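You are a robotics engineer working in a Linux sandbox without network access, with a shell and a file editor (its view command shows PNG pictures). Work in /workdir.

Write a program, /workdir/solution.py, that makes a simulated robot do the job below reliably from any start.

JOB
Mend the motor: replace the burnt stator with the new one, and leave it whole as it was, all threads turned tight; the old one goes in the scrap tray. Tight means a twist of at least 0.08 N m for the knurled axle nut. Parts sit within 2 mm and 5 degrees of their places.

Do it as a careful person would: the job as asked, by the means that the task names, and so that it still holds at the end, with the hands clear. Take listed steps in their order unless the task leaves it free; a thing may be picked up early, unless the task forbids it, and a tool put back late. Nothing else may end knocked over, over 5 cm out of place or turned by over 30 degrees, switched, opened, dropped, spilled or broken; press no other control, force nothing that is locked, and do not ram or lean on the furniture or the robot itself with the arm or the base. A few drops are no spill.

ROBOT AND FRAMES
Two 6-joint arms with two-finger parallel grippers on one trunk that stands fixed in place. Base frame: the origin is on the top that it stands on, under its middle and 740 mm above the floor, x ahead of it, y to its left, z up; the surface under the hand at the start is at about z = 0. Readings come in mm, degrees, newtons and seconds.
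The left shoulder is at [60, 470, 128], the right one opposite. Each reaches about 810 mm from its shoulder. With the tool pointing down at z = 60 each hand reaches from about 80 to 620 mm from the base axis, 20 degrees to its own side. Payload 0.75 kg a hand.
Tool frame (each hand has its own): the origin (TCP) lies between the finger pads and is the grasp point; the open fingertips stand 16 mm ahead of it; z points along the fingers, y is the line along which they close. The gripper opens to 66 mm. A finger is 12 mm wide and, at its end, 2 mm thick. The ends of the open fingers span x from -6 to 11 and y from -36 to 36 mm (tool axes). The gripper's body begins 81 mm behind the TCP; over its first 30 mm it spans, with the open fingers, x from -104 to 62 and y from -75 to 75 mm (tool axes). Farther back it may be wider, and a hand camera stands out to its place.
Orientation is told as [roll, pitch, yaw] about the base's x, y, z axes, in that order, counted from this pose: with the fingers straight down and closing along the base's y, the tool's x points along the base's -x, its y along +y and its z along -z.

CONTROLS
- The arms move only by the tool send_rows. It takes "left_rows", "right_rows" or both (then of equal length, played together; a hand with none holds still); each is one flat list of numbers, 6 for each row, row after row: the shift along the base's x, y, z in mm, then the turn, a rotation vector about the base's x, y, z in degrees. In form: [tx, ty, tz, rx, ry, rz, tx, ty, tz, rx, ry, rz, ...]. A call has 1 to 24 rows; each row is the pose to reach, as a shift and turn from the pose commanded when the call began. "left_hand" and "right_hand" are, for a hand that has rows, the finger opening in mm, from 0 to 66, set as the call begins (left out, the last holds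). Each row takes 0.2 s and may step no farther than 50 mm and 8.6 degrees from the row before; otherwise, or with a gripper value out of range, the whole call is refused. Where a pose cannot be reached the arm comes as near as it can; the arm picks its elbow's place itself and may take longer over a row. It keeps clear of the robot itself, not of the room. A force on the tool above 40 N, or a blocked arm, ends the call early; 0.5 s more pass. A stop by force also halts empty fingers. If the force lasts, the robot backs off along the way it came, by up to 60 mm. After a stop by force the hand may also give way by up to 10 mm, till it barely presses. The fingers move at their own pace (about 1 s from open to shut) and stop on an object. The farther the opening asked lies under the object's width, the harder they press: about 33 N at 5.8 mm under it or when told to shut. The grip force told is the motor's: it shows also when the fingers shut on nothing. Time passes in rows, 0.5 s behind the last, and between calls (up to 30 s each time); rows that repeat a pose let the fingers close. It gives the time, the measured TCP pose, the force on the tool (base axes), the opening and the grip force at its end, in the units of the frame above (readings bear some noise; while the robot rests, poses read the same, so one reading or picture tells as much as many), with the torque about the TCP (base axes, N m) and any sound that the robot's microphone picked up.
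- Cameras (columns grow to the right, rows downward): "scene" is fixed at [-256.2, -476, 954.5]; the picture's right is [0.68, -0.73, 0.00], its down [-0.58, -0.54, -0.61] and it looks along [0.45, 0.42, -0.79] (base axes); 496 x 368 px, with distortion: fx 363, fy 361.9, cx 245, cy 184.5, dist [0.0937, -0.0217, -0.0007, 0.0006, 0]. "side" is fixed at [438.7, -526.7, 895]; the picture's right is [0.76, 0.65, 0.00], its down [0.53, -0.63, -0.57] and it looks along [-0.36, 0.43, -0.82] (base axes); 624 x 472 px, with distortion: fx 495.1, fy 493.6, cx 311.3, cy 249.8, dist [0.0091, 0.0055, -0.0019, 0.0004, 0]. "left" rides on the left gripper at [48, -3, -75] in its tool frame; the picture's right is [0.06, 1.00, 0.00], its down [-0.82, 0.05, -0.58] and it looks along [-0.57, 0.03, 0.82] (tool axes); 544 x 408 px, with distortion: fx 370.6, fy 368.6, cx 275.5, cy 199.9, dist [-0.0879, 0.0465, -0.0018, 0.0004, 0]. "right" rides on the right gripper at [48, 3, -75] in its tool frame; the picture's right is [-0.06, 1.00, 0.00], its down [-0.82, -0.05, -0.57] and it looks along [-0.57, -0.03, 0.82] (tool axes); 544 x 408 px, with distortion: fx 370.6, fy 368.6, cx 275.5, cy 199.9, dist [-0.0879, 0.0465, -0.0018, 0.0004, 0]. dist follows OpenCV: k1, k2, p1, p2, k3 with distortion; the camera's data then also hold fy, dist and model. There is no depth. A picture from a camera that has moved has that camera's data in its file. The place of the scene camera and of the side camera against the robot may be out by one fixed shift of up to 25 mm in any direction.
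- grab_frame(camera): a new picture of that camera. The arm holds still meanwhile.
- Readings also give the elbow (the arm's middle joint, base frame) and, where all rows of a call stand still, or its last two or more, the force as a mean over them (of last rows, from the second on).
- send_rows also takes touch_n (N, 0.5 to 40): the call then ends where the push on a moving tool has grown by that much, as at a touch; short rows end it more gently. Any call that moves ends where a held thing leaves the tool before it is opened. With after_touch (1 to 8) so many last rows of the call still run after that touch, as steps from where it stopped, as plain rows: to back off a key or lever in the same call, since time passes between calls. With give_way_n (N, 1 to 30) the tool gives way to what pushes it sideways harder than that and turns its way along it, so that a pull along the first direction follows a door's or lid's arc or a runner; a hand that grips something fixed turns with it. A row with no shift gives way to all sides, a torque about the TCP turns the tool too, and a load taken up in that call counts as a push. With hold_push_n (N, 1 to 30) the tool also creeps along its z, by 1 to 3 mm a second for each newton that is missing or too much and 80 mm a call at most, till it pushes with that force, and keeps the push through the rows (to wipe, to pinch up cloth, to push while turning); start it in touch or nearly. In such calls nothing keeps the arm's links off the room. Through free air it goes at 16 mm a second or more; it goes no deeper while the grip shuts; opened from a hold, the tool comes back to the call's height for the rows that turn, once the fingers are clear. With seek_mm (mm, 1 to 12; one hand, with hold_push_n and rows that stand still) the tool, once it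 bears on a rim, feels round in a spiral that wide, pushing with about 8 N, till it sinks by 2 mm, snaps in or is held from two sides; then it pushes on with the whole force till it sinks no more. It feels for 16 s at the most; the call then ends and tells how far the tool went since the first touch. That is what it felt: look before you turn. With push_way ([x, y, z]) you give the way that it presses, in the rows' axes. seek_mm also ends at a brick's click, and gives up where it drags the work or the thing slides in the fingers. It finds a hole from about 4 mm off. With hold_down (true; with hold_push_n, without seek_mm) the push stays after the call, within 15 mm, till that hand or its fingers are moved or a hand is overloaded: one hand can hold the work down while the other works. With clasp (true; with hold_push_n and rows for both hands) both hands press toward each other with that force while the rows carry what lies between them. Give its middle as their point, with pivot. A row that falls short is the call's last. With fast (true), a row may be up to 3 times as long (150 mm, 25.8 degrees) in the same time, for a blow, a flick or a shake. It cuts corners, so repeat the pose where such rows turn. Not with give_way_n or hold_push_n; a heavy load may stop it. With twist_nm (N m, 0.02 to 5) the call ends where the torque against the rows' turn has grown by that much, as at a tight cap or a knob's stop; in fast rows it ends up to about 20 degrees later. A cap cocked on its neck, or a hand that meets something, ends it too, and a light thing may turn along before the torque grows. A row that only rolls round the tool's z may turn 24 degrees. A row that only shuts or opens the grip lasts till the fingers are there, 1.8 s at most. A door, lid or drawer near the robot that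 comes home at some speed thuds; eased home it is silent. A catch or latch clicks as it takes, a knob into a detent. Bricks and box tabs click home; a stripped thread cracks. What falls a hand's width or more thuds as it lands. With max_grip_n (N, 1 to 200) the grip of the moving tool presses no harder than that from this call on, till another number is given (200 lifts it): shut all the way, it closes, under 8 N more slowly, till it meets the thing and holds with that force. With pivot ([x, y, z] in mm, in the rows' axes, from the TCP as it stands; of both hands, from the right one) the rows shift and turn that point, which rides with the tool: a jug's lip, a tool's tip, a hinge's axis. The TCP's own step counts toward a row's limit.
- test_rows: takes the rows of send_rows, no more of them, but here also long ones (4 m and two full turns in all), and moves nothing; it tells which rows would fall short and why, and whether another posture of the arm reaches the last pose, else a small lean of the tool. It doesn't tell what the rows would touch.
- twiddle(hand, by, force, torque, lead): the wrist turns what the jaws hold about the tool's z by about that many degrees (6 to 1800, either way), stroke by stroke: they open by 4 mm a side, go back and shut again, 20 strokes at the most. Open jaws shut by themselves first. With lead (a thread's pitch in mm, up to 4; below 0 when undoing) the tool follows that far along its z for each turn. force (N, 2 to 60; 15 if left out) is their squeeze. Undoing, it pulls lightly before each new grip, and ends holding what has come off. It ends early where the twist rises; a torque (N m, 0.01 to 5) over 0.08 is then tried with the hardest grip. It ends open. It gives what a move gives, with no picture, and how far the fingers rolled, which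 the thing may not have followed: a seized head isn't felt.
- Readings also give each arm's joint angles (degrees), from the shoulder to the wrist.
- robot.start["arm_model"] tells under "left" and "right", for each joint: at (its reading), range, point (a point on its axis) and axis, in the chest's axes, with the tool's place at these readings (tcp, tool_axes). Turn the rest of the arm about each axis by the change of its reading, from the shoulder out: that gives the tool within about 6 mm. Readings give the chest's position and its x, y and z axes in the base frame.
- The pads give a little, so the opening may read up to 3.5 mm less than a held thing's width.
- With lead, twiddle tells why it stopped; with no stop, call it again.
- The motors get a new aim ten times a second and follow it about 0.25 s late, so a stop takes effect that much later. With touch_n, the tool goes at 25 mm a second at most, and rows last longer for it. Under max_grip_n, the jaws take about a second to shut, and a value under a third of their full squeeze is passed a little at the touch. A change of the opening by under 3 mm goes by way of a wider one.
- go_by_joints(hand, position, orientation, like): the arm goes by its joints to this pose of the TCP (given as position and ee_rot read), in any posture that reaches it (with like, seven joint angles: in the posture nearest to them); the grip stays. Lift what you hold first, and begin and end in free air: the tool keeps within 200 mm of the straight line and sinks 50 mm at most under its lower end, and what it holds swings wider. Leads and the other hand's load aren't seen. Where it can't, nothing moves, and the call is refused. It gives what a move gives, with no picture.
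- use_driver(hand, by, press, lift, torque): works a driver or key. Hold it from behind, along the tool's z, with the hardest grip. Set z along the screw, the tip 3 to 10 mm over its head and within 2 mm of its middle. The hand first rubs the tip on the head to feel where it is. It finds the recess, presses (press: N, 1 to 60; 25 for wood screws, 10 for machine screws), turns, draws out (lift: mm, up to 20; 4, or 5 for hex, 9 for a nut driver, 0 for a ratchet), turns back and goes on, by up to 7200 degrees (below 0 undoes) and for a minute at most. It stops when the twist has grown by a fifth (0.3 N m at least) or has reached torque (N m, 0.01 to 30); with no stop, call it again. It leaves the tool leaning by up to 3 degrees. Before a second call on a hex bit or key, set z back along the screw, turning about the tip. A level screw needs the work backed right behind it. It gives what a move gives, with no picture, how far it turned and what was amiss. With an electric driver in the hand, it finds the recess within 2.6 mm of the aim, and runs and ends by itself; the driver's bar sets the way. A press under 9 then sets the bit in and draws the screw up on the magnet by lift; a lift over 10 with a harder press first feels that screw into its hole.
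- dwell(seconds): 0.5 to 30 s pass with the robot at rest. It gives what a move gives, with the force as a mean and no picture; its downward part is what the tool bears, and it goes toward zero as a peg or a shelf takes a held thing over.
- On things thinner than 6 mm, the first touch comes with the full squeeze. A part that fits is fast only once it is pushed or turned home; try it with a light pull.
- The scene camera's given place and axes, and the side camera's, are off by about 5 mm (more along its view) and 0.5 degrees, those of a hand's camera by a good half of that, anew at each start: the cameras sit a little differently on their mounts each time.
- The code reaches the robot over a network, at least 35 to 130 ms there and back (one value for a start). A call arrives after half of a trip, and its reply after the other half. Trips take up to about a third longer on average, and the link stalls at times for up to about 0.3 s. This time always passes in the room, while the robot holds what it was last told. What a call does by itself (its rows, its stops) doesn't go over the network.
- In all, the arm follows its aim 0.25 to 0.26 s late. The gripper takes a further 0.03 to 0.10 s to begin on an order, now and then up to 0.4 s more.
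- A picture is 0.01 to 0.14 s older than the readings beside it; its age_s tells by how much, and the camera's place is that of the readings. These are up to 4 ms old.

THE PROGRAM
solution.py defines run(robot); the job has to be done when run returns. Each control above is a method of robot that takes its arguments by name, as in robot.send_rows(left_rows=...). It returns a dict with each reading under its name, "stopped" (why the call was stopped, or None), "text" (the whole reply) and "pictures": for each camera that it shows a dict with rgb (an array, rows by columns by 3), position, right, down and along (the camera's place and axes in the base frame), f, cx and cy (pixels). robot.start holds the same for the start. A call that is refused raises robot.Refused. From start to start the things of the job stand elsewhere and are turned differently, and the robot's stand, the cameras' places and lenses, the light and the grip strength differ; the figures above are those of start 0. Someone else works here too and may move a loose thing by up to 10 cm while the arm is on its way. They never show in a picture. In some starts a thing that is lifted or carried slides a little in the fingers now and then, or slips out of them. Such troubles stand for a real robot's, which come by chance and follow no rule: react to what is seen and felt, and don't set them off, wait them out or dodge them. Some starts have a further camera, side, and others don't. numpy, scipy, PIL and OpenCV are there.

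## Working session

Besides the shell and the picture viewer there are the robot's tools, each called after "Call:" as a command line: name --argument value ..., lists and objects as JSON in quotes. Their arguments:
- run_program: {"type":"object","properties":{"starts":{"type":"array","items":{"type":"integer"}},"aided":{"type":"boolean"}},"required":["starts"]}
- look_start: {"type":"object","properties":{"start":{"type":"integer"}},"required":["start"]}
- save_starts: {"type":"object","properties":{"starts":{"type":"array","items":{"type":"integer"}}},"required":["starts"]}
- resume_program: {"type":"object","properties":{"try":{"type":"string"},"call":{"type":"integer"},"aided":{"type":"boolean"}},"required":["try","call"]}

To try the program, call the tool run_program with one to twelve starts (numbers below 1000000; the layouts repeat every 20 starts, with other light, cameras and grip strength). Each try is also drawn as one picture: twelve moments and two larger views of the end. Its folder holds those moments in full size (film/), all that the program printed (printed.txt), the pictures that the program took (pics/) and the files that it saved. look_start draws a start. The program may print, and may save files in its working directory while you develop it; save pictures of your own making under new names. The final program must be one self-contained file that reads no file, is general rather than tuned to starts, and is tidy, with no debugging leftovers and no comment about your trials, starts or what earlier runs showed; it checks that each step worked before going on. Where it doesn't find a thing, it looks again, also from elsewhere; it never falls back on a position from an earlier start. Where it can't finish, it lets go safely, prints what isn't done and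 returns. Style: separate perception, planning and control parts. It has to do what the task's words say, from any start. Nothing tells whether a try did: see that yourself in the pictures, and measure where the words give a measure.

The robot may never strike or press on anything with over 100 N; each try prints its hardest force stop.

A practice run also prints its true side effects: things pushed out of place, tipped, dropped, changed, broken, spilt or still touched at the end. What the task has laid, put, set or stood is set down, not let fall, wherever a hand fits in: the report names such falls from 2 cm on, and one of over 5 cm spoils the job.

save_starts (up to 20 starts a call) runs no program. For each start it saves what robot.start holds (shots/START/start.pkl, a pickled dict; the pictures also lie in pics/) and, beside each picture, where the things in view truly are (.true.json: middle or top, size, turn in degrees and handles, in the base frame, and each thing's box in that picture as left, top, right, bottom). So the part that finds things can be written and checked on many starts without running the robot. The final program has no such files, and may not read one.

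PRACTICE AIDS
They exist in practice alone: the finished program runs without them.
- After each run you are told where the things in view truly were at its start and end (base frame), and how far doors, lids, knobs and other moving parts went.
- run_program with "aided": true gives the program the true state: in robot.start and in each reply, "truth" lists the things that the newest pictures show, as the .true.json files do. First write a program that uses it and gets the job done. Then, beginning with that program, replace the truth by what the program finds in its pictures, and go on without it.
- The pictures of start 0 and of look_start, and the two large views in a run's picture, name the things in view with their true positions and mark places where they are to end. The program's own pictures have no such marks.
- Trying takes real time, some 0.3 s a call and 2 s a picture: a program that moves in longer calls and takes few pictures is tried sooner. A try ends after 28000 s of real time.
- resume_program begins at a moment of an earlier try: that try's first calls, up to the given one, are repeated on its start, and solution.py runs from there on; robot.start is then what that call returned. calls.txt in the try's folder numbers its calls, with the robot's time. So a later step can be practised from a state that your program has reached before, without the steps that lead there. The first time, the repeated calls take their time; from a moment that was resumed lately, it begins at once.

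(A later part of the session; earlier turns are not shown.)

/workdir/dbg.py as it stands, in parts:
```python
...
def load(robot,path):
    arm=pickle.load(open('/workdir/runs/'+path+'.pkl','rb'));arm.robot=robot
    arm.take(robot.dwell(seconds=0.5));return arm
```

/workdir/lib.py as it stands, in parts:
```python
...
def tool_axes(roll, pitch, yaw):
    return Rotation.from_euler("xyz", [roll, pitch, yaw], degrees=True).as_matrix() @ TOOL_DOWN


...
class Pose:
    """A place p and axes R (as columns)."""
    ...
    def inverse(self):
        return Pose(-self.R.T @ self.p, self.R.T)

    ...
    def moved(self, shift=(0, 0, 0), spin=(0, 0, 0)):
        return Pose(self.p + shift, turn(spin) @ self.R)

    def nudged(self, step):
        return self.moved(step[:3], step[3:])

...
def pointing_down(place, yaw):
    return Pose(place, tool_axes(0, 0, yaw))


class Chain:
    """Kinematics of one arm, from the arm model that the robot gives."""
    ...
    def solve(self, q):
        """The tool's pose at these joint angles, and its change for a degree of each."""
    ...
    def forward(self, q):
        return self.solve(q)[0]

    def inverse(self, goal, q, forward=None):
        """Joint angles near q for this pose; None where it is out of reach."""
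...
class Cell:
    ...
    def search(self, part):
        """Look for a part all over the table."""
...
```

```bash
cd /workdir && cat > calls.py <<'E'
import sys,pickle,numpy as np,glob
from lib import *
np.set_printoptions(linewidth=200,suppress=True,precision=1,floatmode='fixed')
run=glob.glob('runs/'+sys.argv[1]+'*')[0];a,b=int(sys.argv[2]),int(sys.argv[3]);pat=sys.argv[4] if len(sys.argv)>4 else ''
import re
for c in pickle.load(open(run+'/calls.pkl','rb')):
    if a<=c['n']<=b and re.search(pat,c['where']):
        r=c['reply']
        if c['tip'] is None: print(c['n'],c['where'],c['name']);continue
        print(c['n'],'%.0f'%r['time_s'],'/'.join(c['where'].split('/')[-2:]),c['held'],c['tip']-c['stand'],'y%.0f'%r['right_ee_rot'][2],'w',r['right_grip_width'],'g',r['right_grip_force'],'F',np.array(r['right_force']).round().astype(int),'T',r['right_torque'][2],r.get('stopped') or '')
E
python3 calls.py 018 36 62; python3 calls.py 018 112 138
```

```text
36 survey/study_motor/look/look grab_frame
37 46 move/move  [  0.1  -3.8 140.4] y90 w 66.2 g 0.1 F [ -1 -12  -2] T -0.02 
38 48 unscrew/grip  [ -0.4  -2.2 140.3] y90 w 31.0 g 0.1 F [ -1 -10  -2] T 0.0 
39 unscrew/look/look grab_frame
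40 49 glide/move  [ -0.4  -2.2 128.9] y90 w 31.0 g 0.1 F [1 2 4] T 0.03 
41 50 glide/move  [ -1.5  -1.9 122.2] y90 w 31.0 g 0.1 F [1 1 4] T 0.01 
42 50 glide/move  [ -0.2  -2.4 116.9] y90 w 31.0 g 0.0 F [1 1 5] T 0.03 
43 51 glide/move  [ -0.5  -2.5 113.6] y89 w 31.0 g 0.1 F [0 2 5] T 0.03 
44 52 around_nut/grip  [ -0.6  -2.6 113.1] y89 w 28.1 g 0.0 F [-1 -2  2] T 0.05 
45 54 around_nut/roll  [ -1.1  -1.6 110.9] y-1 w 28.1 g 0.1 F [ -1 -14  -3] T 0.01 
46 55 around_nut/settle  [ -0.7   0.8 116.1] y-1 w 28.1 g 0.0 F [ 0 -1  0] T 0.03 
47 56 around_nut/settle  [ -1.9   0.1 117.0] y-1 w 28.1 g 0.1 F [-1 -8 -3] T -0.02 
48 56 around_nut/settle  [ -2.5   0.1 115.4] y-1 w 28.1 g 0.0 F [2 7 3] T 0.01 
49 58 grip_nut/grip  [ -3.4  -1.0 113.4] y-0 w 16.3 g 30.2 F [1 9 6] T -0.02 
50 61 unscrew/roll  [  2.9  -0.5 113.3] y180 w 16.4 g 30.2 F [2 0 0] T 0.04 
51 62 around_nut/grip  [  1.0  -1.3 115.1] y-180 w 28.6 g 0.1 F [ -1 -11  -4] T 0.01 
52 65 around_nut/roll  [ -5.2   0.0 115.7] y0 w 28.6 g 0.0 F [ 0 -1  0] T -0.03 
53 66 around_nut/settle  [ -3.4   0.2 115.8] y-0 w 28.6 g 0.1 F [1 2 0] T 0.03 
54 66 around_nut/settle  [ -3.4   0.2 115.9] y-0 w 28.6 g 0.0 F [ 0 -1 -2] T 0.01 
55 67 around_nut/settle  [ -3.4   0.3 116.0] y-0 w 28.6 g 0.0 F [-1 -2 -1] T -0.02 
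56 68 around_nut/settle  [ -3.1   1.1 115.7] y-0 w 28.6 g 0.1 F [0 7 3] T -0.03 
57 69 around_nut/settle  [ -2.1  -0.2 115.9] y-0 w 28.6 g 0.1 F [-1  0 -1] T -0.06 
58 71 grip_nut/grip  [ -1.7  -1.0 115.7] y-0 w 16.6 g 29.7 F [-1  2  1] T 0.02 
59 73 unscrew/roll  [  1.1  -0.6 116.0] y180 w 16.6 g 29.7 F [-2 -4  1] T -0.03 
60 74 around_nut/grip  [  0.7  -1.6 116.1] y180 w 28.3 g 0.1 F [-2 -4 -2] T -0.02 
61 77 around_nut/roll  [ -3.0  -2.6 114.4] y-0 w 28.3 g 0.0 F [ 0 -5 -3] T -0.04 
62 78 around_nut/settle  [ -0.6   0.4 114.4] y-1 w 28.3 g 0.1 F [1 2 0] T 0.03 
112 164 around_nut/settle  [ -1.8   1.3 116.4] y-1 w 28.3 g 0.1 F [ 1 10  3] T 0.05 
113 165 around_nut/settle  [ -2.0   0.3 114.5] y-1 w 28.3 g 0.0 F [1 8 2] T 0.01 
114 167 grip_nut/grip  [ -2.1  -1.0 113.9] y-1 w 16.2 g 30.5 F [1 6 0] T 0.05 
115 169 unscrew/roll  [  1.6  -0.5 114.4] y179 w 16.2 g 30.6 F [-1 -6 -2] T -0.02 
116 170 around_nut/grip  [  0.2  -1.8 114.5] y180 w 28.4 g 0.0 F [-1 -4 -2] T 0.02 
117 173 around_nut/roll  [ -5.2  -2.5 112.9] y-0 w 28.4 g 0.0 F [ 0  2 -1] T 0.03 
118 174 around_nut/settle  [ -2.5  -1.4 114.4] y-1 w 28.4 g 0.1 F [-1 -4 -4] T 0.02 
119 175 around_nut/settle  [ -2.1  -0.6 114.8] y-1 w 28.4 g 0.1 F [ 0 -5 -3] T -0.04 
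120 177 grip_nut/grip  [ -1.8  -0.9 115.0] y-1 w 16.4 g 30.0 F [ 1 -7  1] T -0.03 
121 180 unscrew/roll  [  1.4  -0.4 115.2] y179 w 16.5 g 29.9 F [ -2 -13  -1] T -0.03 
122 181 around_nut/grip  [  0.5   1.5 117.6] y-180 w 28.4 g 0.0 F [-1 -8 -4] T -0.04 
123 184 around_nut/roll  [ -3.1   2.8 117.2] y0 w 28.4 g 0.1 F [2 6 1] T 0.0 
124 185 around_nut/settle  [ -2.9  -0.1 113.8] y-0 w 28.4 g 0.0 F [ 0 10  3] T -0.02 
125 187 grip_nut/grip  [ -2.7  -0.9 113.2] y-1 w 16.5 g 30.3 F [ 1 11  5] T 0.02 
126 189 unscrew/roll  [  2.3  -0.9 115.1] y179 w 16.5 g 29.6 F [ 0 -4  0] T -0.03 
127 191 around_nut/grip  [  1.2  -1.4 115.2] y180 w 28.4 g 0.2 F [-1 -5 -3] T 0.0 
128 194 around_nut/roll  [ -4.2  -2.4 112.9] y-0 w 28.4 g 0.0 F [ 0 -5 -3] T -0.03 
129 195 around_nut/settle  [ -2.2  -0.2 114.8] y-1 w 28.4 g 0.1 F [-1 -6 -4] T 0.01 
130 197 grip_nut/grip  [ -1.6  -0.6 115.1] y-1 w 16.6 g 29.9 F [0 3 0] T 0.01 
131 199 unscrew/roll  [  1.9   2.6 120.1] y179 w 16.6 g 29.5 F [0 1 0] T 0.02 
132 200 around_nut/grip  [  0.9   1.7 120.3] y179 w 28.3 g 0.0 F [-1 -6 -3] T 0.02 
133 203 around_nut/roll  [ -5.1   1.6 118.2] y-0 w 28.3 g 0.0 F [1 1 0] T -0.01 
134 204 around_nut/settle  [ -2.3   0.8 115.5] y-1 w 28.3 g 0.0 F [ 0 -8 -1] T 0.04 
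135 206 grip_nut/grip  [ -1.6  -0.9 114.9] y-1 w 3.5 g 30.1 F [ 0 -3  7] T 0.0 
136 209 withdraw/grip  [ -1.5  -0.1 114.8] y-1 w 32.2 g 0.0 F [-2 -8  0] T 0.01 
137 211 rise/move  [ -2.1   1.1 165.2] y-0 w 32.2 g 0.0 F [ 0  1 -7] T 0.01 
138 215 move/move  [ -4.2 -78.0 233.3] y90 w 32.2 g 0.1 F [ 2 14  4] T -0.04 
```

View /workdir/runs/018_start31/film.png

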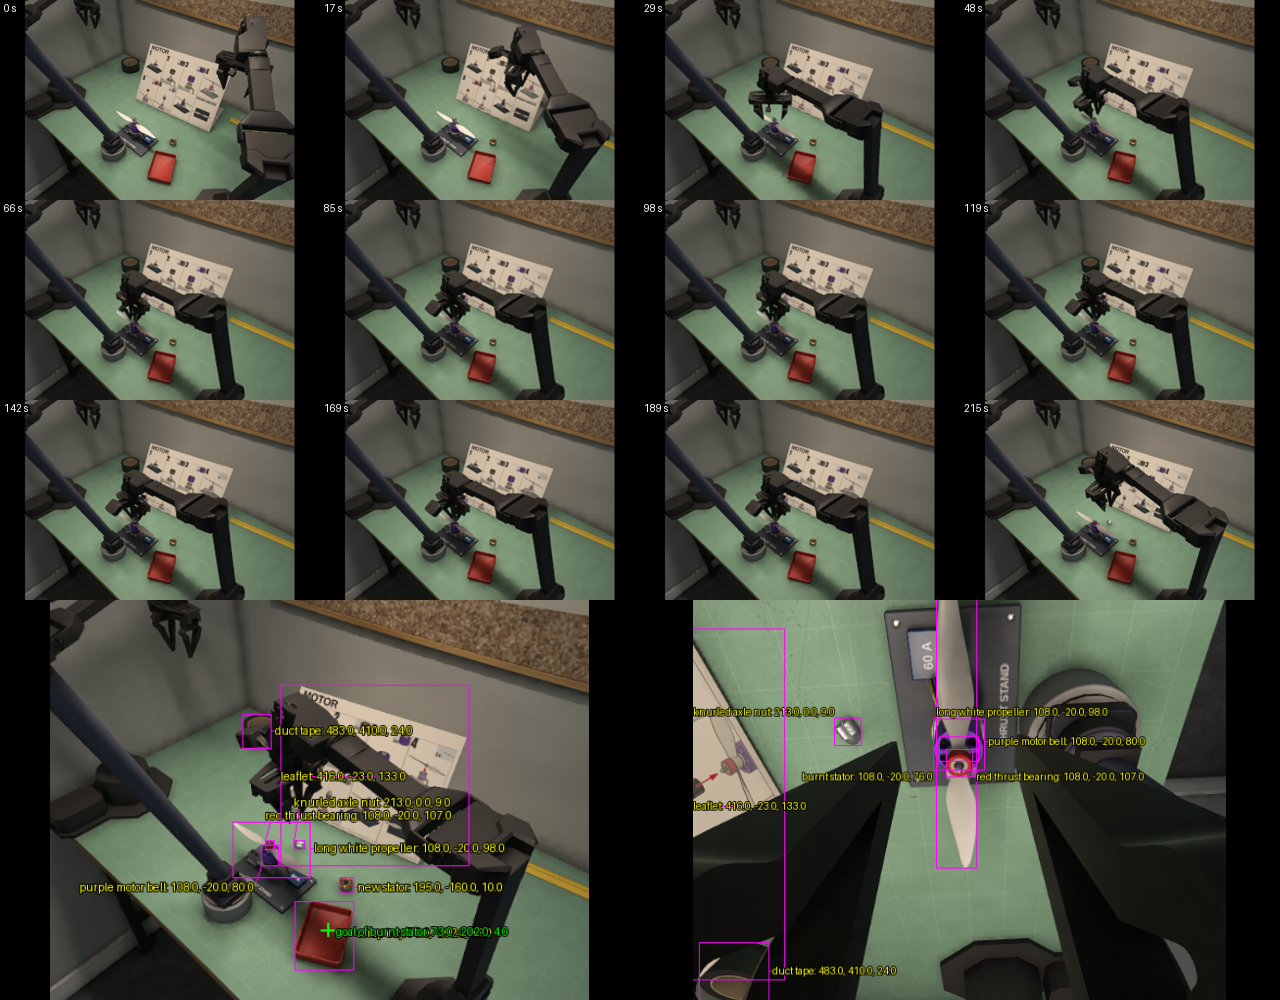

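```bash
cd /workdir && cat > jl.py <<'E'
import sys,pickle,numpy as np,glob,re
from lib import *
np.set_printoptions(linewidth=200,suppress=True,precision=2,floatmode='fixed',sign=' ')
def joint_log(run):
    run=glob.glob('runs/'+run+'*')[0];C=pickle.load(open(run+'/calls.pkl','rb'))
    ch=pickle.load(open('sur.pkl','rb'))[0][1].chain
    C=[c for c in C if c['name']=='send_rows' and 'right_rows' in c['args']];out=[]
    for c in C:
        r=c['reply'];q=np.array(r['right_joint angles'])[Chain.JOINTS];fine=ch.inverse(Pose(r['right_position'],tool_axes(*r['right_ee_rot'])),q)
        out.append((c,fine))
    return ch,out
if __name__=='__main__':
    ch,L=joint_log(sys.argv[1]);a,b=int(sys.argv[2]),int(sys.argv[3])
    if 'aim' not in L[0][0]:
        st=pickle.load(open('shots/11/start.pkl','rb'));cmd=pointing_down(st['right_position'],0)
    last=None
    for c,q in L:
        if 'aim' in c: aim=c['aim']
        else: cmd=cmd.nudged(np.array(c['args']['right_rows'][-6:]));aim=ch.inverse(cmd,q)
        if a<=c['n']<=b: print(c['n'],c['where'].split('/')[-1].ljust(6),'daim',(aim-last[0])[:5],'dq',(q-last[1])[:5],'lag',(aim-q)[:5],np.array(c['reply']['right_force']).round())
        last=aim,q
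E
python3 jl.py 018 40 61; python3 jl.py 018 124 133
```

```text
40 move   daim [ 0.17  1.32  1.74 -0.56 -2.44] dq [ 0.16  0.29  1.82 -0.30 -2.17] lag [ -2.54 -10.23  28.19  -0.21 -17.85] [ 1.00  2.00  4.00]
41 move   daim [-0.36  0.69  0.62  0.51 -1.24] dq [-0.00  0.29  0.86  0.31 -1.10] lag [ -2.90  -9.83  27.95  -0.02 -17.98] [ 1.00  1.00  4.00]
42 move   daim [-0.11  0.38  0.38 -0.50 -0.74] dq [-0.02  0.19  0.76 -0.31 -0.88] lag [ -2.99  -9.63  27.58  -0.21 -17.84] [ 1.00  1.00  5.00]
43 move   daim [-0.08  0.28  0.26  0.51 -0.51] dq [-0.02  0.17  0.38  0.09 -0.45] lag [ -3.05  -9.53  27.46   0.21 -17.90] [ 0.00  2.00  5.00]
44 grip   daim [ 0.00  0.00 -0.00 -0.00  0.00] dq [-0.13  0.02  0.08  0.31 -0.07] lag [ -2.92  -9.54  27.38  -0.09 -17.84] [-1.00 -2.00  2.00]
45 roll   daim [ 0.02  0.00 -0.00  0.00  0.00] dq [ 0.05  0.27  0.01 -0.72  0.22] lag [ -2.94  -9.81  27.37   0.63 -18.05] [ -1.00 -14.00  -3.00]
46 settle daim [ 0.03 -1.03 -1.00  0.09  1.02] dq [-0.02  0.02 -1.04  0.03  0.72] lag [ -2.89 -10.86  27.42   0.69 -17.75] [ 0.00 -1.00  0.00]
47 settle daim [-0.01 -0.17  0.11  0.48  0.42] dq [ 0.01 -0.02 -0.15  0.28  0.39] lag [ -2.91 -11.02  27.67   0.89 -17.73] [-1.00 -8.00 -3.00]
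48 settle daim [-0.00  0.16  0.60  0.18 -0.66] dq [ 0.08  0.05  0.23  0.00 -0.28] lag [ -2.98 -10.91  28.04   1.07 -18.10] [ 2.00  7.00  3.00]
49 grip   daim [ 0.00  0.00 -0.00 -0.00  0.00] dq [-0.04 -0.04  0.46  0.29 -0.28] lag [ -2.95 -10.87  27.58   0.78 -17.83] [ 1.00  9.00  6.00]
50 roll   daim [-0.02  0.02 -0.03 -0.00  0.01] dq [-0.33 -0.00  0.01  0.32 -0.06] lag [ -2.63 -10.84  27.54   0.46 -17.75] [ 2.00 -0.00 -0.00]
51 grip   daim [-0.15  0.01 -0.01  0.18  0.01] dq [-0.05 -0.07 -0.23  0.57  0.59] lag [ -2.74 -10.77  27.76   0.07 -18.33] [ -1.00 -11.00  -4.00]
52 roll   daim [-0.03 -0.02  0.03  0.62  0.27] dq [ 0.18  0.03 -0.14  0.04 -0.28] lag [ -2.95 -10.82  27.93   0.65 -17.79] [ 0.00 -1.00 -0.00]
53 settle daim [ 0.42 -0.16 -0.13 -1.16 -0.40] dq [ 0.25  0.02 -0.07 -1.02 -0.00] lag [ -2.79 -10.99  27.87   0.51 -18.19] [ 1.00  2.00  0.00]
54 settle daim [-0.06 -0.05 -0.10 -0.27  0.09] dq [ 0.06 -0.01 -0.00 -0.10  0.00] lag [ -2.90 -11.03  27.77   0.34 -18.10] [-0.00 -1.00 -2.00]
55 settle daim [-0.30 -0.02 -0.06  0.15  0.06] dq [ 0.00  0.02 -0.04 -0.00  0.03] lag [ -3.20 -11.06  27.76   0.49 -18.06] [-1.00 -2.00 -1.00]
56 settle daim [-0.15  0.21  0.43  0.05 -0.31] dq [-0.04  0.04 -0.00  0.02 -0.23] lag [ -3.32 -10.90  28.19   0.52 -18.14] [ 0.00  7.00  3.00]
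57 settle daim [-0.11 -0.05 -0.22  0.01  0.63] dq [-0.13 -0.04  0.02 -0.03  0.32] lag [ -3.30 -10.91  27.95   0.56 -17.84] [-1.00 -0.00 -1.00]
58 grip   daim [ 0.00 -0.00 -0.00  0.00  0.00] dq [-0.01  0.01  0.02 -0.12  0.16] lag [ -3.30 -10.92  27.93   0.69 -17.99] [-1.00  2.00  1.00]
59 roll   daim [-0.02  0.02 -0.03 -0.00  0.01] dq [-0.19 -0.07  0.04  0.93  0.03] lag [ -3.14 -10.83  27.85  -0.24 -18.01] [-2.00 -4.00  1.00]
60 grip   daim [ 0.00  0.00  0.00  0.63  0.04] dq [-0.09  0.05 -0.09  0.26  0.39] lag [ -3.05 -10.88  27.94   0.13 -18.37] [-2.00 -4.00 -2.00]
61 roll   daim [ 0.02 -0.02  0.03  0.27  0.23] dq [-0.05 -0.04  0.40 -0.20 -0.40] lag [ -2.97 -10.87  27.57   0.61 -17.73] [-0.00 -5.00 -3.00]
124 settle daim [-0.07  0.16  0.43 -0.71 -0.08] dq [ 0.07 -0.02  0.71 -0.28 -0.12] lag [ -3.01 -11.08  27.52   0.38 -17.57] [-0.00 10.00  3.00]
125 grip   daim [ 0.00  0.00 -0.00 -0.00  0.00] dq [-0.03 -0.04  0.18 -0.01 -0.05] lag [ -2.98 -11.03  27.33   0.40 -17.52] [  1.00  11.00   5.00]
126 roll   daim [-0.02  0.02 -0.03  0.00 -0.04] dq [-0.27 -0.06 -0.29  0.50  0.51] lag [ -2.73 -10.95  27.59  -0.11 -18.07] [-0.00 -4.00  0.00]
127 grip   daim [-0.12  0.01 -0.01  0.51  0.18] dq [-0.01 -0.01 -0.02  0.29  0.18] lag [ -2.85 -10.94  27.61   0.11 -18.07] [-1.00 -5.00 -3.00]
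128 roll   daim [ 0.02 -0.02  0.03  0.32  0.19] dq [ 0.17 -0.04  0.52 -0.21 -0.51] lag [ -3.00 -10.93  27.12   0.64 -17.38] [ 0.00 -5.00 -3.00]
129 settle daim [ 0.00 -0.39 -0.56 -0.60 -0.27] dq [-0.01  0.03 -0.42 -0.47 -0.09] lag [ -2.99 -11.34  26.97   0.51 -17.56] [-1.00 -6.00 -4.00]
130 grip   daim [-0.00 -0.00  0.00  0.00 -0.00] dq [ 0.02 -0.02 -0.03 -0.21  0.13] lag [ -3.02 -11.32  27.00   0.72 -17.68] [ 0.00  3.00  0.00]
131 roll   daim [-0.02  0.02 -0.03  0.00  0.01] dq [-0.15 -0.00 -0.97  0.76  0.54] lag [ -2.89 -11.29  27.93  -0.04 -18.21] [ 0.00  1.00  0.00]
132 grip   daim [ 0.00  0.00  0.00  0.50  0.35] dq [-0.03 -0.08  0.09  0.30  0.15] lag [ -2.86 -11.21  27.85   0.16 -18.01] [-1.00 -6.00 -3.00]
133 roll   daim [ 0.02 -0.02  0.03  0.33  0.16] dq [ 0.29  0.03  0.38 -0.29 -0.53] lag [ -3.13 -11.26  27.50   0.78 -17.33] [ 1.00  1.00 -0.00]
```

```bash
cd /workdir && cat > t16.py <<'E'
from jl import *
ch,L=joint_log('018')
cmd=pointing_down([0,0,0],0);P=[]
for c,q in L: cmd=cmd.nudged(np.array(c['args']['right_rows'][-6:]));P.append(cmd)
off=np.mean([ch.forward(q).p-p.p for (c,q),p in zip(L,P)],0);print(off)
lag=[];tau=[];n=[]
for (c,q),p in zip(L,P):
    aim=ch.inverse(p.moved(off),q);J=ch.solve(q)[1];r=c['reply']
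    t=np.degrees(J[:3].T)@np.array(r['right_force'])/1000+J[3:].T@np.array(r['right_torque'])
    lag.append(aim-q);tau.append(-t);n.append(c['n'])
lag=np.array(lag);tau=np.array(tau);n=np.array(n);m=n>=40
for j in range(6):
    A=np.c_[tau[m,j],np.ones(m.sum())];k=np.linalg.lstsq(A,lag[m,j],rcond=None)[0];r=lag[m,j]-A@k
    print(j,'deg/Nm',k,'lag sd %.2f tau sd %.2f res sd %.2f'%(lag[m,j].std(),tau[m,j].std(),r.std()),'autocorr',np.array([np.corrcoef(r[:-d],r[d:])[0,1] for d in(1,2,3,6)]))
for i in np.flatnonzero((n>=44)&(n<=62)|(n>=124)&(n<=133)): print(n[i],L[i][0]['where'].split('/')[-1].ljust(6),'y%4.0f'%L[i][0]['reply']['right_ee_rot'][2],'lag',lag[i][:5],'tau',tau[i][:5])
E
python3 t16.py
```

```text
[ 265.86 -325.01  344.41]
0 deg/Nm [ 0.14 -0.06] lag sd 0.15 tau sd 0.32 res sd 0.14 autocorr [ 0.46  0.07  0.01 -0.15]
1 deg/Nm [ 0.18 -0.95] lag sd 0.48 tau sd 1.13 res sd 0.44 autocorr [ 0.64  0.35  0.18  0.13]
2 deg/Nm [ 0.04  1.33] lag sd 0.31 tau sd 2.12 res sd 0.30 autocorr [ 0.47 -0.02 -0.11 -0.01]
3 deg/Nm [ 0.16  0.14] lag sd 0.31 tau sd 0.15 res sd 0.30 autocorr [ 0.21 -0.15 -0.16  0.18]
4 deg/Nm [ 0.12 -1.76] lag sd 0.31 tau sd 1.16 res sd 0.27 autocorr [ 0.26  0.22 -0.03 -0.22]
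5 deg/Nm [ 5.01 -0.20] lag sd 0.33 tau sd 0.03 res sd 0.30 autocorr [ 0.29 -0.14 -0.21  0.09]
44 grip   y  89 lag [-0.04  0.15  1.30 -0.29 -1.54] tau [-0.32  0.95  0.05 -0.06 -0.47]
45 roll   y  -1 lag [-0.06 -0.11  1.29  0.44 -1.75] tau [ 0.22 -1.21 -4.27  0.10 -2.48]
46 settle y  -1 lag [-0.02 -0.61  0.86  0.45 -1.53] tau [ 0.00 -0.03 -0.29  0.10 -0.40]
47 settle y  -1 lag [-0.02 -0.76  1.13  0.62 -1.56] tau [-0.08 -1.20 -2.73  0.08 -1.34]
48 settle y  -1 lag [-0.10 -0.86  1.73  0.78 -1.96] tau [ 0.43  1.16  2.58  0.24  1.21]
49 grip   y  -0 lag [-0.06 -0.82  1.27  0.49 -1.68] tau [ 0.11  2.38  3.85 -0.10  1.56]
50 roll   y 180 lag [ 0.26 -0.80  1.22  0.16 -1.61] tau [ 0.83 -0.43 -0.37  0.52 -0.22]
51 grip   y-180 lag [ 0.18 -0.73  1.46 -0.24 -2.20] tau [-0.13 -1.75 -3.81  0.13 -1.87]
52 roll   y   0 lag [-0.03 -0.79  1.64  0.29 -1.70] tau [ 0.11  0.20 -0.02  0.10  0.06]
53 settle y  -0 lag [ 0.06 -0.86  1.47  0.23 -2.03] tau [ 0.46 -0.15  0.42  0.16  0.23]
54 settle y  -0 lag [-0.04 -0.85  1.34  0.09 -1.93] tau [-0.16 -0.89 -0.84 -0.13 -0.36]
55 settle y  -0 lag [-0.29 -0.88  1.33  0.22 -1.91] tau [-0.25 -0.72 -1.08 -0.21 -0.58]
56 settle y  -0 lag [-0.38 -0.90  1.94  0.26 -2.00] tau [-0.19  1.22  2.48 -0.16  1.11]
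57 settle y  -0 lag [-0.34 -0.85  1.64  0.33 -1.69] tau [-0.34 -0.20 -0.12 -0.17  0.20]
58 grip   y  -0 lag [-0.34 -0.86  1.61  0.45 -1.85] tau [-0.36  0.48  0.68 -0.24  0.27]
59 roll   y 180 lag [-0.17 -0.76  1.53 -0.48 -1.86] tau [-0.78  0.63 -0.64 -0.23 -0.59]
60 grip   y 180 lag [-0.08 -0.82  1.62 -0.17 -2.25] tau [-0.50 -0.90 -1.50 -0.14 -0.65]
61 roll   y  -0 lag [-0.01 -0.81  1.26  0.30 -1.64] tau [ 0.12 -0.99 -1.84  0.04 -0.75]
62 settle y  -1 lag [ 0.15 -0.88  1.45  0.13 -1.96] tau [ 0.23 -0.05  0.47  0.05  0.19]
124 settle y  -0 lag [-0.09 -1.06  1.38  0.09 -1.54] tau [-0.54  1.09  3.11 -0.33  1.65]
125 grip   y  -1 lag [-0.06 -1.01  1.19  0.10 -1.50] tau [-0.07  1.82  4.05 -0.19  1.97]
126 roll   y 179 lag [ 0.19 -0.93  1.45 -0.41 -2.04] tau [ 0.14  0.39 -0.84  0.03 -0.66]
127 grip   y 180 lag [ 0.10 -0.93  1.47 -0.23 -2.07] tau [-0.11 -1.03 -1.82  0.05 -0.68]
128 roll   y  -0 lag [-0.06 -0.91  0.99  0.27 -1.40] tau [ 0.35 -1.17 -2.07  0.15 -0.80]
129 settle y  -1 lag [-0.05 -1.07  0.61  0.14 -1.57] tau [-0.29 -1.83 -2.75 -0.14 -1.29]
130 grip   y  -1 lag [-0.08 -1.05  0.64  0.36 -1.69] tau [-0.07 -0.20  0.57 -0.07  0.26]
131 roll   y 179 lag [ 0.05 -1.02  1.56 -0.41 -2.22] tau [-0.01  0.05  0.21 -0.04  0.02]
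132 grip   y 179 lag [ 0.08 -0.94  1.48 -0.24 -2.05] tau [-0.03 -1.00 -2.13  0.13 -0.94]
133 roll   y  -0 lag [-0.19 -0.99  1.14  0.36 -1.38] tau [ 0.44 -0.26  0.01  0.15  0.12]
```

```bash
cd /workdir && wc -l src/*.py && cat src/a_head.py src/f_arm.py
```

```text
  143 src/a_head.py
  313 src/b_view.py
  183 src/c_parts.py
  108 src/d_ground.py
  122 src/e_plan.py
  168 src/f_arm.py
  465 src/g_job.py
 1502 total
"""Replace the burnt stator of the motor on the thrust stand.

Lengths are in mm and angles in degrees, in the robot's base frame.
The file has four parts: geometry, perception, planning and control.
"""
import copy

import cv2
import numpy as np
from scipy.ndimage import map_coordinates
from scipy.spatial.transform import Rotation

# =============================================================================
# Geometry
# =============================================================================

UP = np.array([0.0, 0.0, 1.0])
TOOL_DOWN = np.diag([-1.0, 1.0, -1.0])


class Trouble(Exception):
    """A step did not work and cannot be put right."""


def turn(vector):
    return Rotation.from_rotvec(vector, degrees=True).as_matrix()


def turn_vector(matrix):
    return Rotation.from_matrix(matrix).as_rotvec(degrees=True)


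def tool_axes(roll, pitch, yaw):
    return Rotation.from_euler("xyz", [roll, pitch, yaw], degrees=True).as_matrix() @ TOOL_DOWN


def nearest_rotation(matrix):
    u, _, v = np.linalg.svd(matrix)
    return u @ v


def unit(v):
    return v / np.maximum(np.linalg.norm(v, axis=-1, keepdims=True), 1e-9)


def wrap(angle, period=360.0):
    return (angle + period / 2) % period - period / 2


def heading(angle):
    return np.array([np.cos(np.radians(angle)), np.sin(np.radians(angle)), 0.0])


def bearing_of(vector):
    return np.degrees(np.arctan2(vector[1], vector[0]))


def jacobian(function, x, step=1e-3):
    value = function(x)
    return value, np.array([(function(x + e * step) - value) / step for e in np.eye(len(x))]).T


class Pose:
    """A place p and axes R (as columns)."""

    def __init__(self, p=(0, 0, 0), R=np.eye(3)):
        self.p, self.R = np.array(p, float), np.array(R, float)

    def __matmul__(self, other):
        return Pose(self.p + self.R @ other.p, self.R @ other.R)

    def inverse(self):
        return Pose(-self.R.T @ self.p, self.R.T)

    def apply(self, points):
        return np.asarray(points, float) @ self.R.T + self.p

    def moved(self, shift=(0, 0, 0), spin=(0, 0, 0)):
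        return Pose(self.p + shift, turn(spin) @ self.R)

    def nudged(self, step):
        return self.moved(step[:3], step[3:])

    def step_to(self, other):
        return np.r_[other.p - self.p, turn_vector(other.R @ self.R.T)]

    def at_height(self, z):
        return Pose([self.p[0], self.p[1], z], self.R)

    @property
    def yaw(self):
        """Direction of the x axis, seen from above."""
        return bearing_of(self.R[:, 0])

    @property
    def lean(self):
        """Angle between the z axis and the plumb line."""
        return np.degrees(np.arccos(min(abs(self.R[2, 2]), 1.0)))


def upright(place, yaw=0.0):
    return Pose(place, turn(UP * yaw))


def pointing_down(place, yaw):
    return Pose(place, tool_axes(0, 0, yaw))


class Chain:
    """Kinematics of one arm, from the arm model that the robot gives."""

    JOINTS = [0, 1, 3, 4, 5, 6]

    def __init__(self, model, chest):
        self.zero = np.array(model["at"], float)[self.JOINTS]
        self.range = np.array(model["range"], float)[self.JOINTS]
        self.points = chest.apply(np.array(model["point"], float)[self.JOINTS])
        self.axes = unit(np.array(model["axis"], float)[self.JOINTS]) @ chest.R.T
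        self.tool = chest @ Pose(model["tcp"], nearest_rotation(np.array(model["tool_axes"]).T))

    def solve(self, q):
        """The tool's pose at these joint angles, and its change for a degree of each."""
        R, t = np.eye(3), np.zeros(3)
        axes, points = np.empty((6, 3)), np.empty((6, 3))
        for i, Q in enumerate(turn(self.axes * (q - self.zero)[:, None])):
            axes[i], points[i] = R @ self.axes[i], R @ self.points[i] + t
            R, t = R @ Q, t + R @ (self.points[i] - Q @ self.points[i])
        pose = Pose(t, R) @ self.tool
        return pose, np.r_[np.radians(np.cross(axes, pose.p - points).T), axes.T]

    def forward(self, q):
        return self.solve(q)[0]

    def inverse(self, goal, q, forward=None):
        """Joint angles near q for this pose; None where it is out of reach."""
        for _ in range(40):
            pose, J = self.solve(q)
            error = (forward(q) if forward else pose).step_to(goal)
            if np.abs(error).max() < 0.005:
                return q
            step = np.linalg.lstsq(J, error, rcond=None)[0]
            q = q + step * min(1.0, 20 / np.abs(step).max())
        return None


# =============================================================================
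# Control: one arm
# =============================================================================

class Arm:
    """Moves the tool to true poses, making up for the joints' friction and sag.

    A joint follows its command only once that lies at the edge of a dead band.
    slack is where in the band each command lies, and sag is what it lacks beyond that.
    """

    BAND = np.array([0.3, 2.2, 1.0, 0.45, 0.35, 0.65])

    def __init__(self, robot, side):
        self.robot, self.side = robot, side
        start = robot.start
        chest = Pose(start["chest position"], np.array(start["chest axes"], float).T)
        self.chain = Chain(start["arm_model"][side], chest)
        self.shoulder = self.chain.points[0] * [1, 1, 0]
        self.calibration = Calibration(self.chain)
        self.gain = gain_of(start["pictures"][side])
        self.take(start)
        self.calibration.mount = self.reading.inverse() @ View(start["pictures"][side]).pose
        self.aim = self.chain.inverse(pointing_down(self.reading.p, 0), self.q)
        self.slack, self.sag = np.zeros(6), self.aim - self.q

    def take(self, reply):
        """Take in the readings of a reply."""
        side = self.side
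        self.reading = Pose(reply[side + "_position"], tool_axes(*reply[side + "_ee_rot"]))
        coarse = np.array(reply[side + "_joint angles"], float)[Chain.JOINTS]
        fine = self.chain.inverse(self.reading, coarse)
        self.q = coarse if fine is None or np.abs(fine - coarse).max() > 2 else fine
        self.opening = reply[side + "_grip_width"]
        self.force = np.array(reply[side + "_force"], float)
        self.twist = reply[side + "_torque"][2]
        self.stopped = reply.get("stopped")

    @property
    def tool(self):
        return self.calibration.tool(self.q)

    @property
    def tip(self):
        return self.tool.apply(TIP)

    def joints_for(self, goal, near):
        q = self.chain.inverse(goal, near, self.calibration.tool)
        if q is None or np.any(q < self.chain.range[:, 0] + 1) or np.any(q > self.chain.range[:, 1] - 1):
            raise Trouble("a pose is out of reach")
        return q

    def aims_for(self, path, relax):
        """The commands that take the joints along a path, in steps that the robot allows."""
        slack, last, aims = self.slack, self.q, [self.aim]
        for q in path:
            moving = np.abs(q - last) > 0.02
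            slack = np.where(moving, np.sign(q - last) * self.BAND / 2, slack * (1 - relax))
            last = np.where(moving, q, last)
            before, aim = aims[-1], q + slack + self.sag
            step = self.chain.forward(before).step_to(self.chain.forward(aim))
            only_rolls = np.abs(aim - before)[:5].max() < 0.01
            count = int(max(np.linalg.norm(step[:3]) / 46, np.linalg.norm(step[3:]) / (23 if only_rolls else 8))) + 1
            aims += [before + (aim - before) * (k + 1) / count for k in range(count)]
        return aims[1:]

    def play(self, path, opening=None, relax=0.0, touching=False, **options):
        """Take the joints through the angles in path. False if the move was stopped.

        Where the tool may be touching something, a shortfall is not put down to sag.
        """
        aims = self.aims_for(path, relax)
        if opening is not None:
            options[self.side + "_hand"] = float(opening)
        for k in range(0, len(aims), 24):
            command = self.chain.forward(self.aim)
            rows = [command.step_to(self.chain.forward(aim)) for aim in aims[k:k + 24]]
            options[self.side + "_rows"] = [float(x) for x in np.ravel(rows)]
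            self.take(self.robot.send_rows(**options))
            self.aim = self.q if self.stopped else aims[k:k + 24][-1]
            if self.stopped:
                break
        lag = self.aim - self.q - self.sag
        self.slack = np.clip(lag, -self.BAND / 2, self.BAND / 2)
        if not (touching or self.stopped):
            self.sag = self.sag + lag - self.slack
        return not self.stopped

    def move(self, goal, stride=20.0, **options):
        """Go straight toward a pose, stride mm a row. False if the move was stopped."""
        start = self.tool
        swing = wrap(bearing_of(goal.p - self.shoulder) - bearing_of(start.p - self.shoulder))
        spin = self.q[5] + swing - wrap(self.q[5] + swing - (goal.yaw - start.yaw))
        rest = start.moved(spin=UP * spin).step_to(goal)
        count = int(max(np.linalg.norm(rest[:3]) / stride, (abs(spin) + np.linalg.norm(rest[3:])) / 6.5)) + 1
        path = [self.q]
        for share in np.arange(1, count + 1) / count:
            path.append(self.joints_for(start.moved(spin=UP * spin * share).nudged(rest * share), path[-1]))
        return self.play(path[1:], **options)

    def glide(self, goal):
        """Come down on a pose in ever shorter moves, so that the heavy joints need not turn back."""
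        for height in (14, 7, 3, 0):
            if self.tool.p[2] - goal.p[2] > height + 1.5 or not height:
                if not self.move(goal.moved(UP * height), stride=4 + height):
                    return False
        return True

    def settle(self, goal, across=0.6, along=1.2, lean=0.8, tries=8):
        """Creep up to a pose until it is within the tolerances, moving few joints."""
        tolerance = np.array([across, across, along, lean, lean, 2 * lean])
        if np.abs(self.tool.step_to(goal)).max() > 8:
            self.move(goal, stride=8)
        for _ in range(tries):
            error = self.tool.step_to(goal) / tolerance
            if np.abs(error).max() <= 1 or self.stopped:
                break
            J = self.chain.solve(self.q)[1] / tolerance[:, None]
            best = np.inf, None
            for choice in range(1, 64):
                free = np.array([choice >> i & 1 for i in range(6)], bool)
                step = np.zeros(6)
                step[free] = np.linalg.lstsq(J[:, free], error, rcond=None)[0]
                reversal = free & (step * self.slack < 0)
                cost = (np.sum((error - J @ step) ** 2) + free @ [0.05, 0.4, 0.3, 0.05, 0.05, 0.02]
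                        + reversal @ [0.02, 0.6, 0.2, 0.02, 0.02, 0.0])
                if cost < best[0]:
                    best = cost, step
            self.play([self.q + best[1]], relax=0.6)

    def lower(self, goal, beyond=6.0):
        """Lower the tool until it bears on something, at most beyond mm under the goal, and ease off.

        Returns how far above the goal it came to rest.
        """
        height = self.tool.p[2] - goal.p[2]
        while height > -beyond:
            height = max(height - 3, -beyond)
            going = self.move(goal.moved(UP * height), stride=4, touching=True)
            if not going or self.tool.p[2] - goal.p[2] > height + 4.5:
                break
        rest = self.tool.p[2] - goal.p[2]
        self.play([self.q], relax=0.5, touching=True)
        return rest

    def rise(self, height, stride=6.0):
        """Go straight up till the fingertips are at this height."""
        climb = height - self.tip[2]
        return climb < 1 or self.move(self.tool.moved(UP * climb), stride, touching=True)

    def grip(self, opening, force=200):
        """Set the fingers, and wait until they are there."""
        rows = 4 + int(abs(opening - self.opening) / 14)
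        self.play([self.q] * rows, opening, touching=True, max_grip_n=force)

    def roll(self, angle):
        """Turn the hand about its own axis; a positive angle is clockwise from above."""
        count = int(abs(angle) / 21) + 1
        return self.play([self.q + np.eye(6)[5] * angle * (k + 1) / count for k in range(count)], touching=True)

    def look(self):
        """A picture of the hand's camera."""
        picture = self.robot.grab_frame(camera=self.side)["pictures"][self.side]
        view = View(picture, self.gain, self.q, self.opening)
        self.calibration.place(view)
        return view
```

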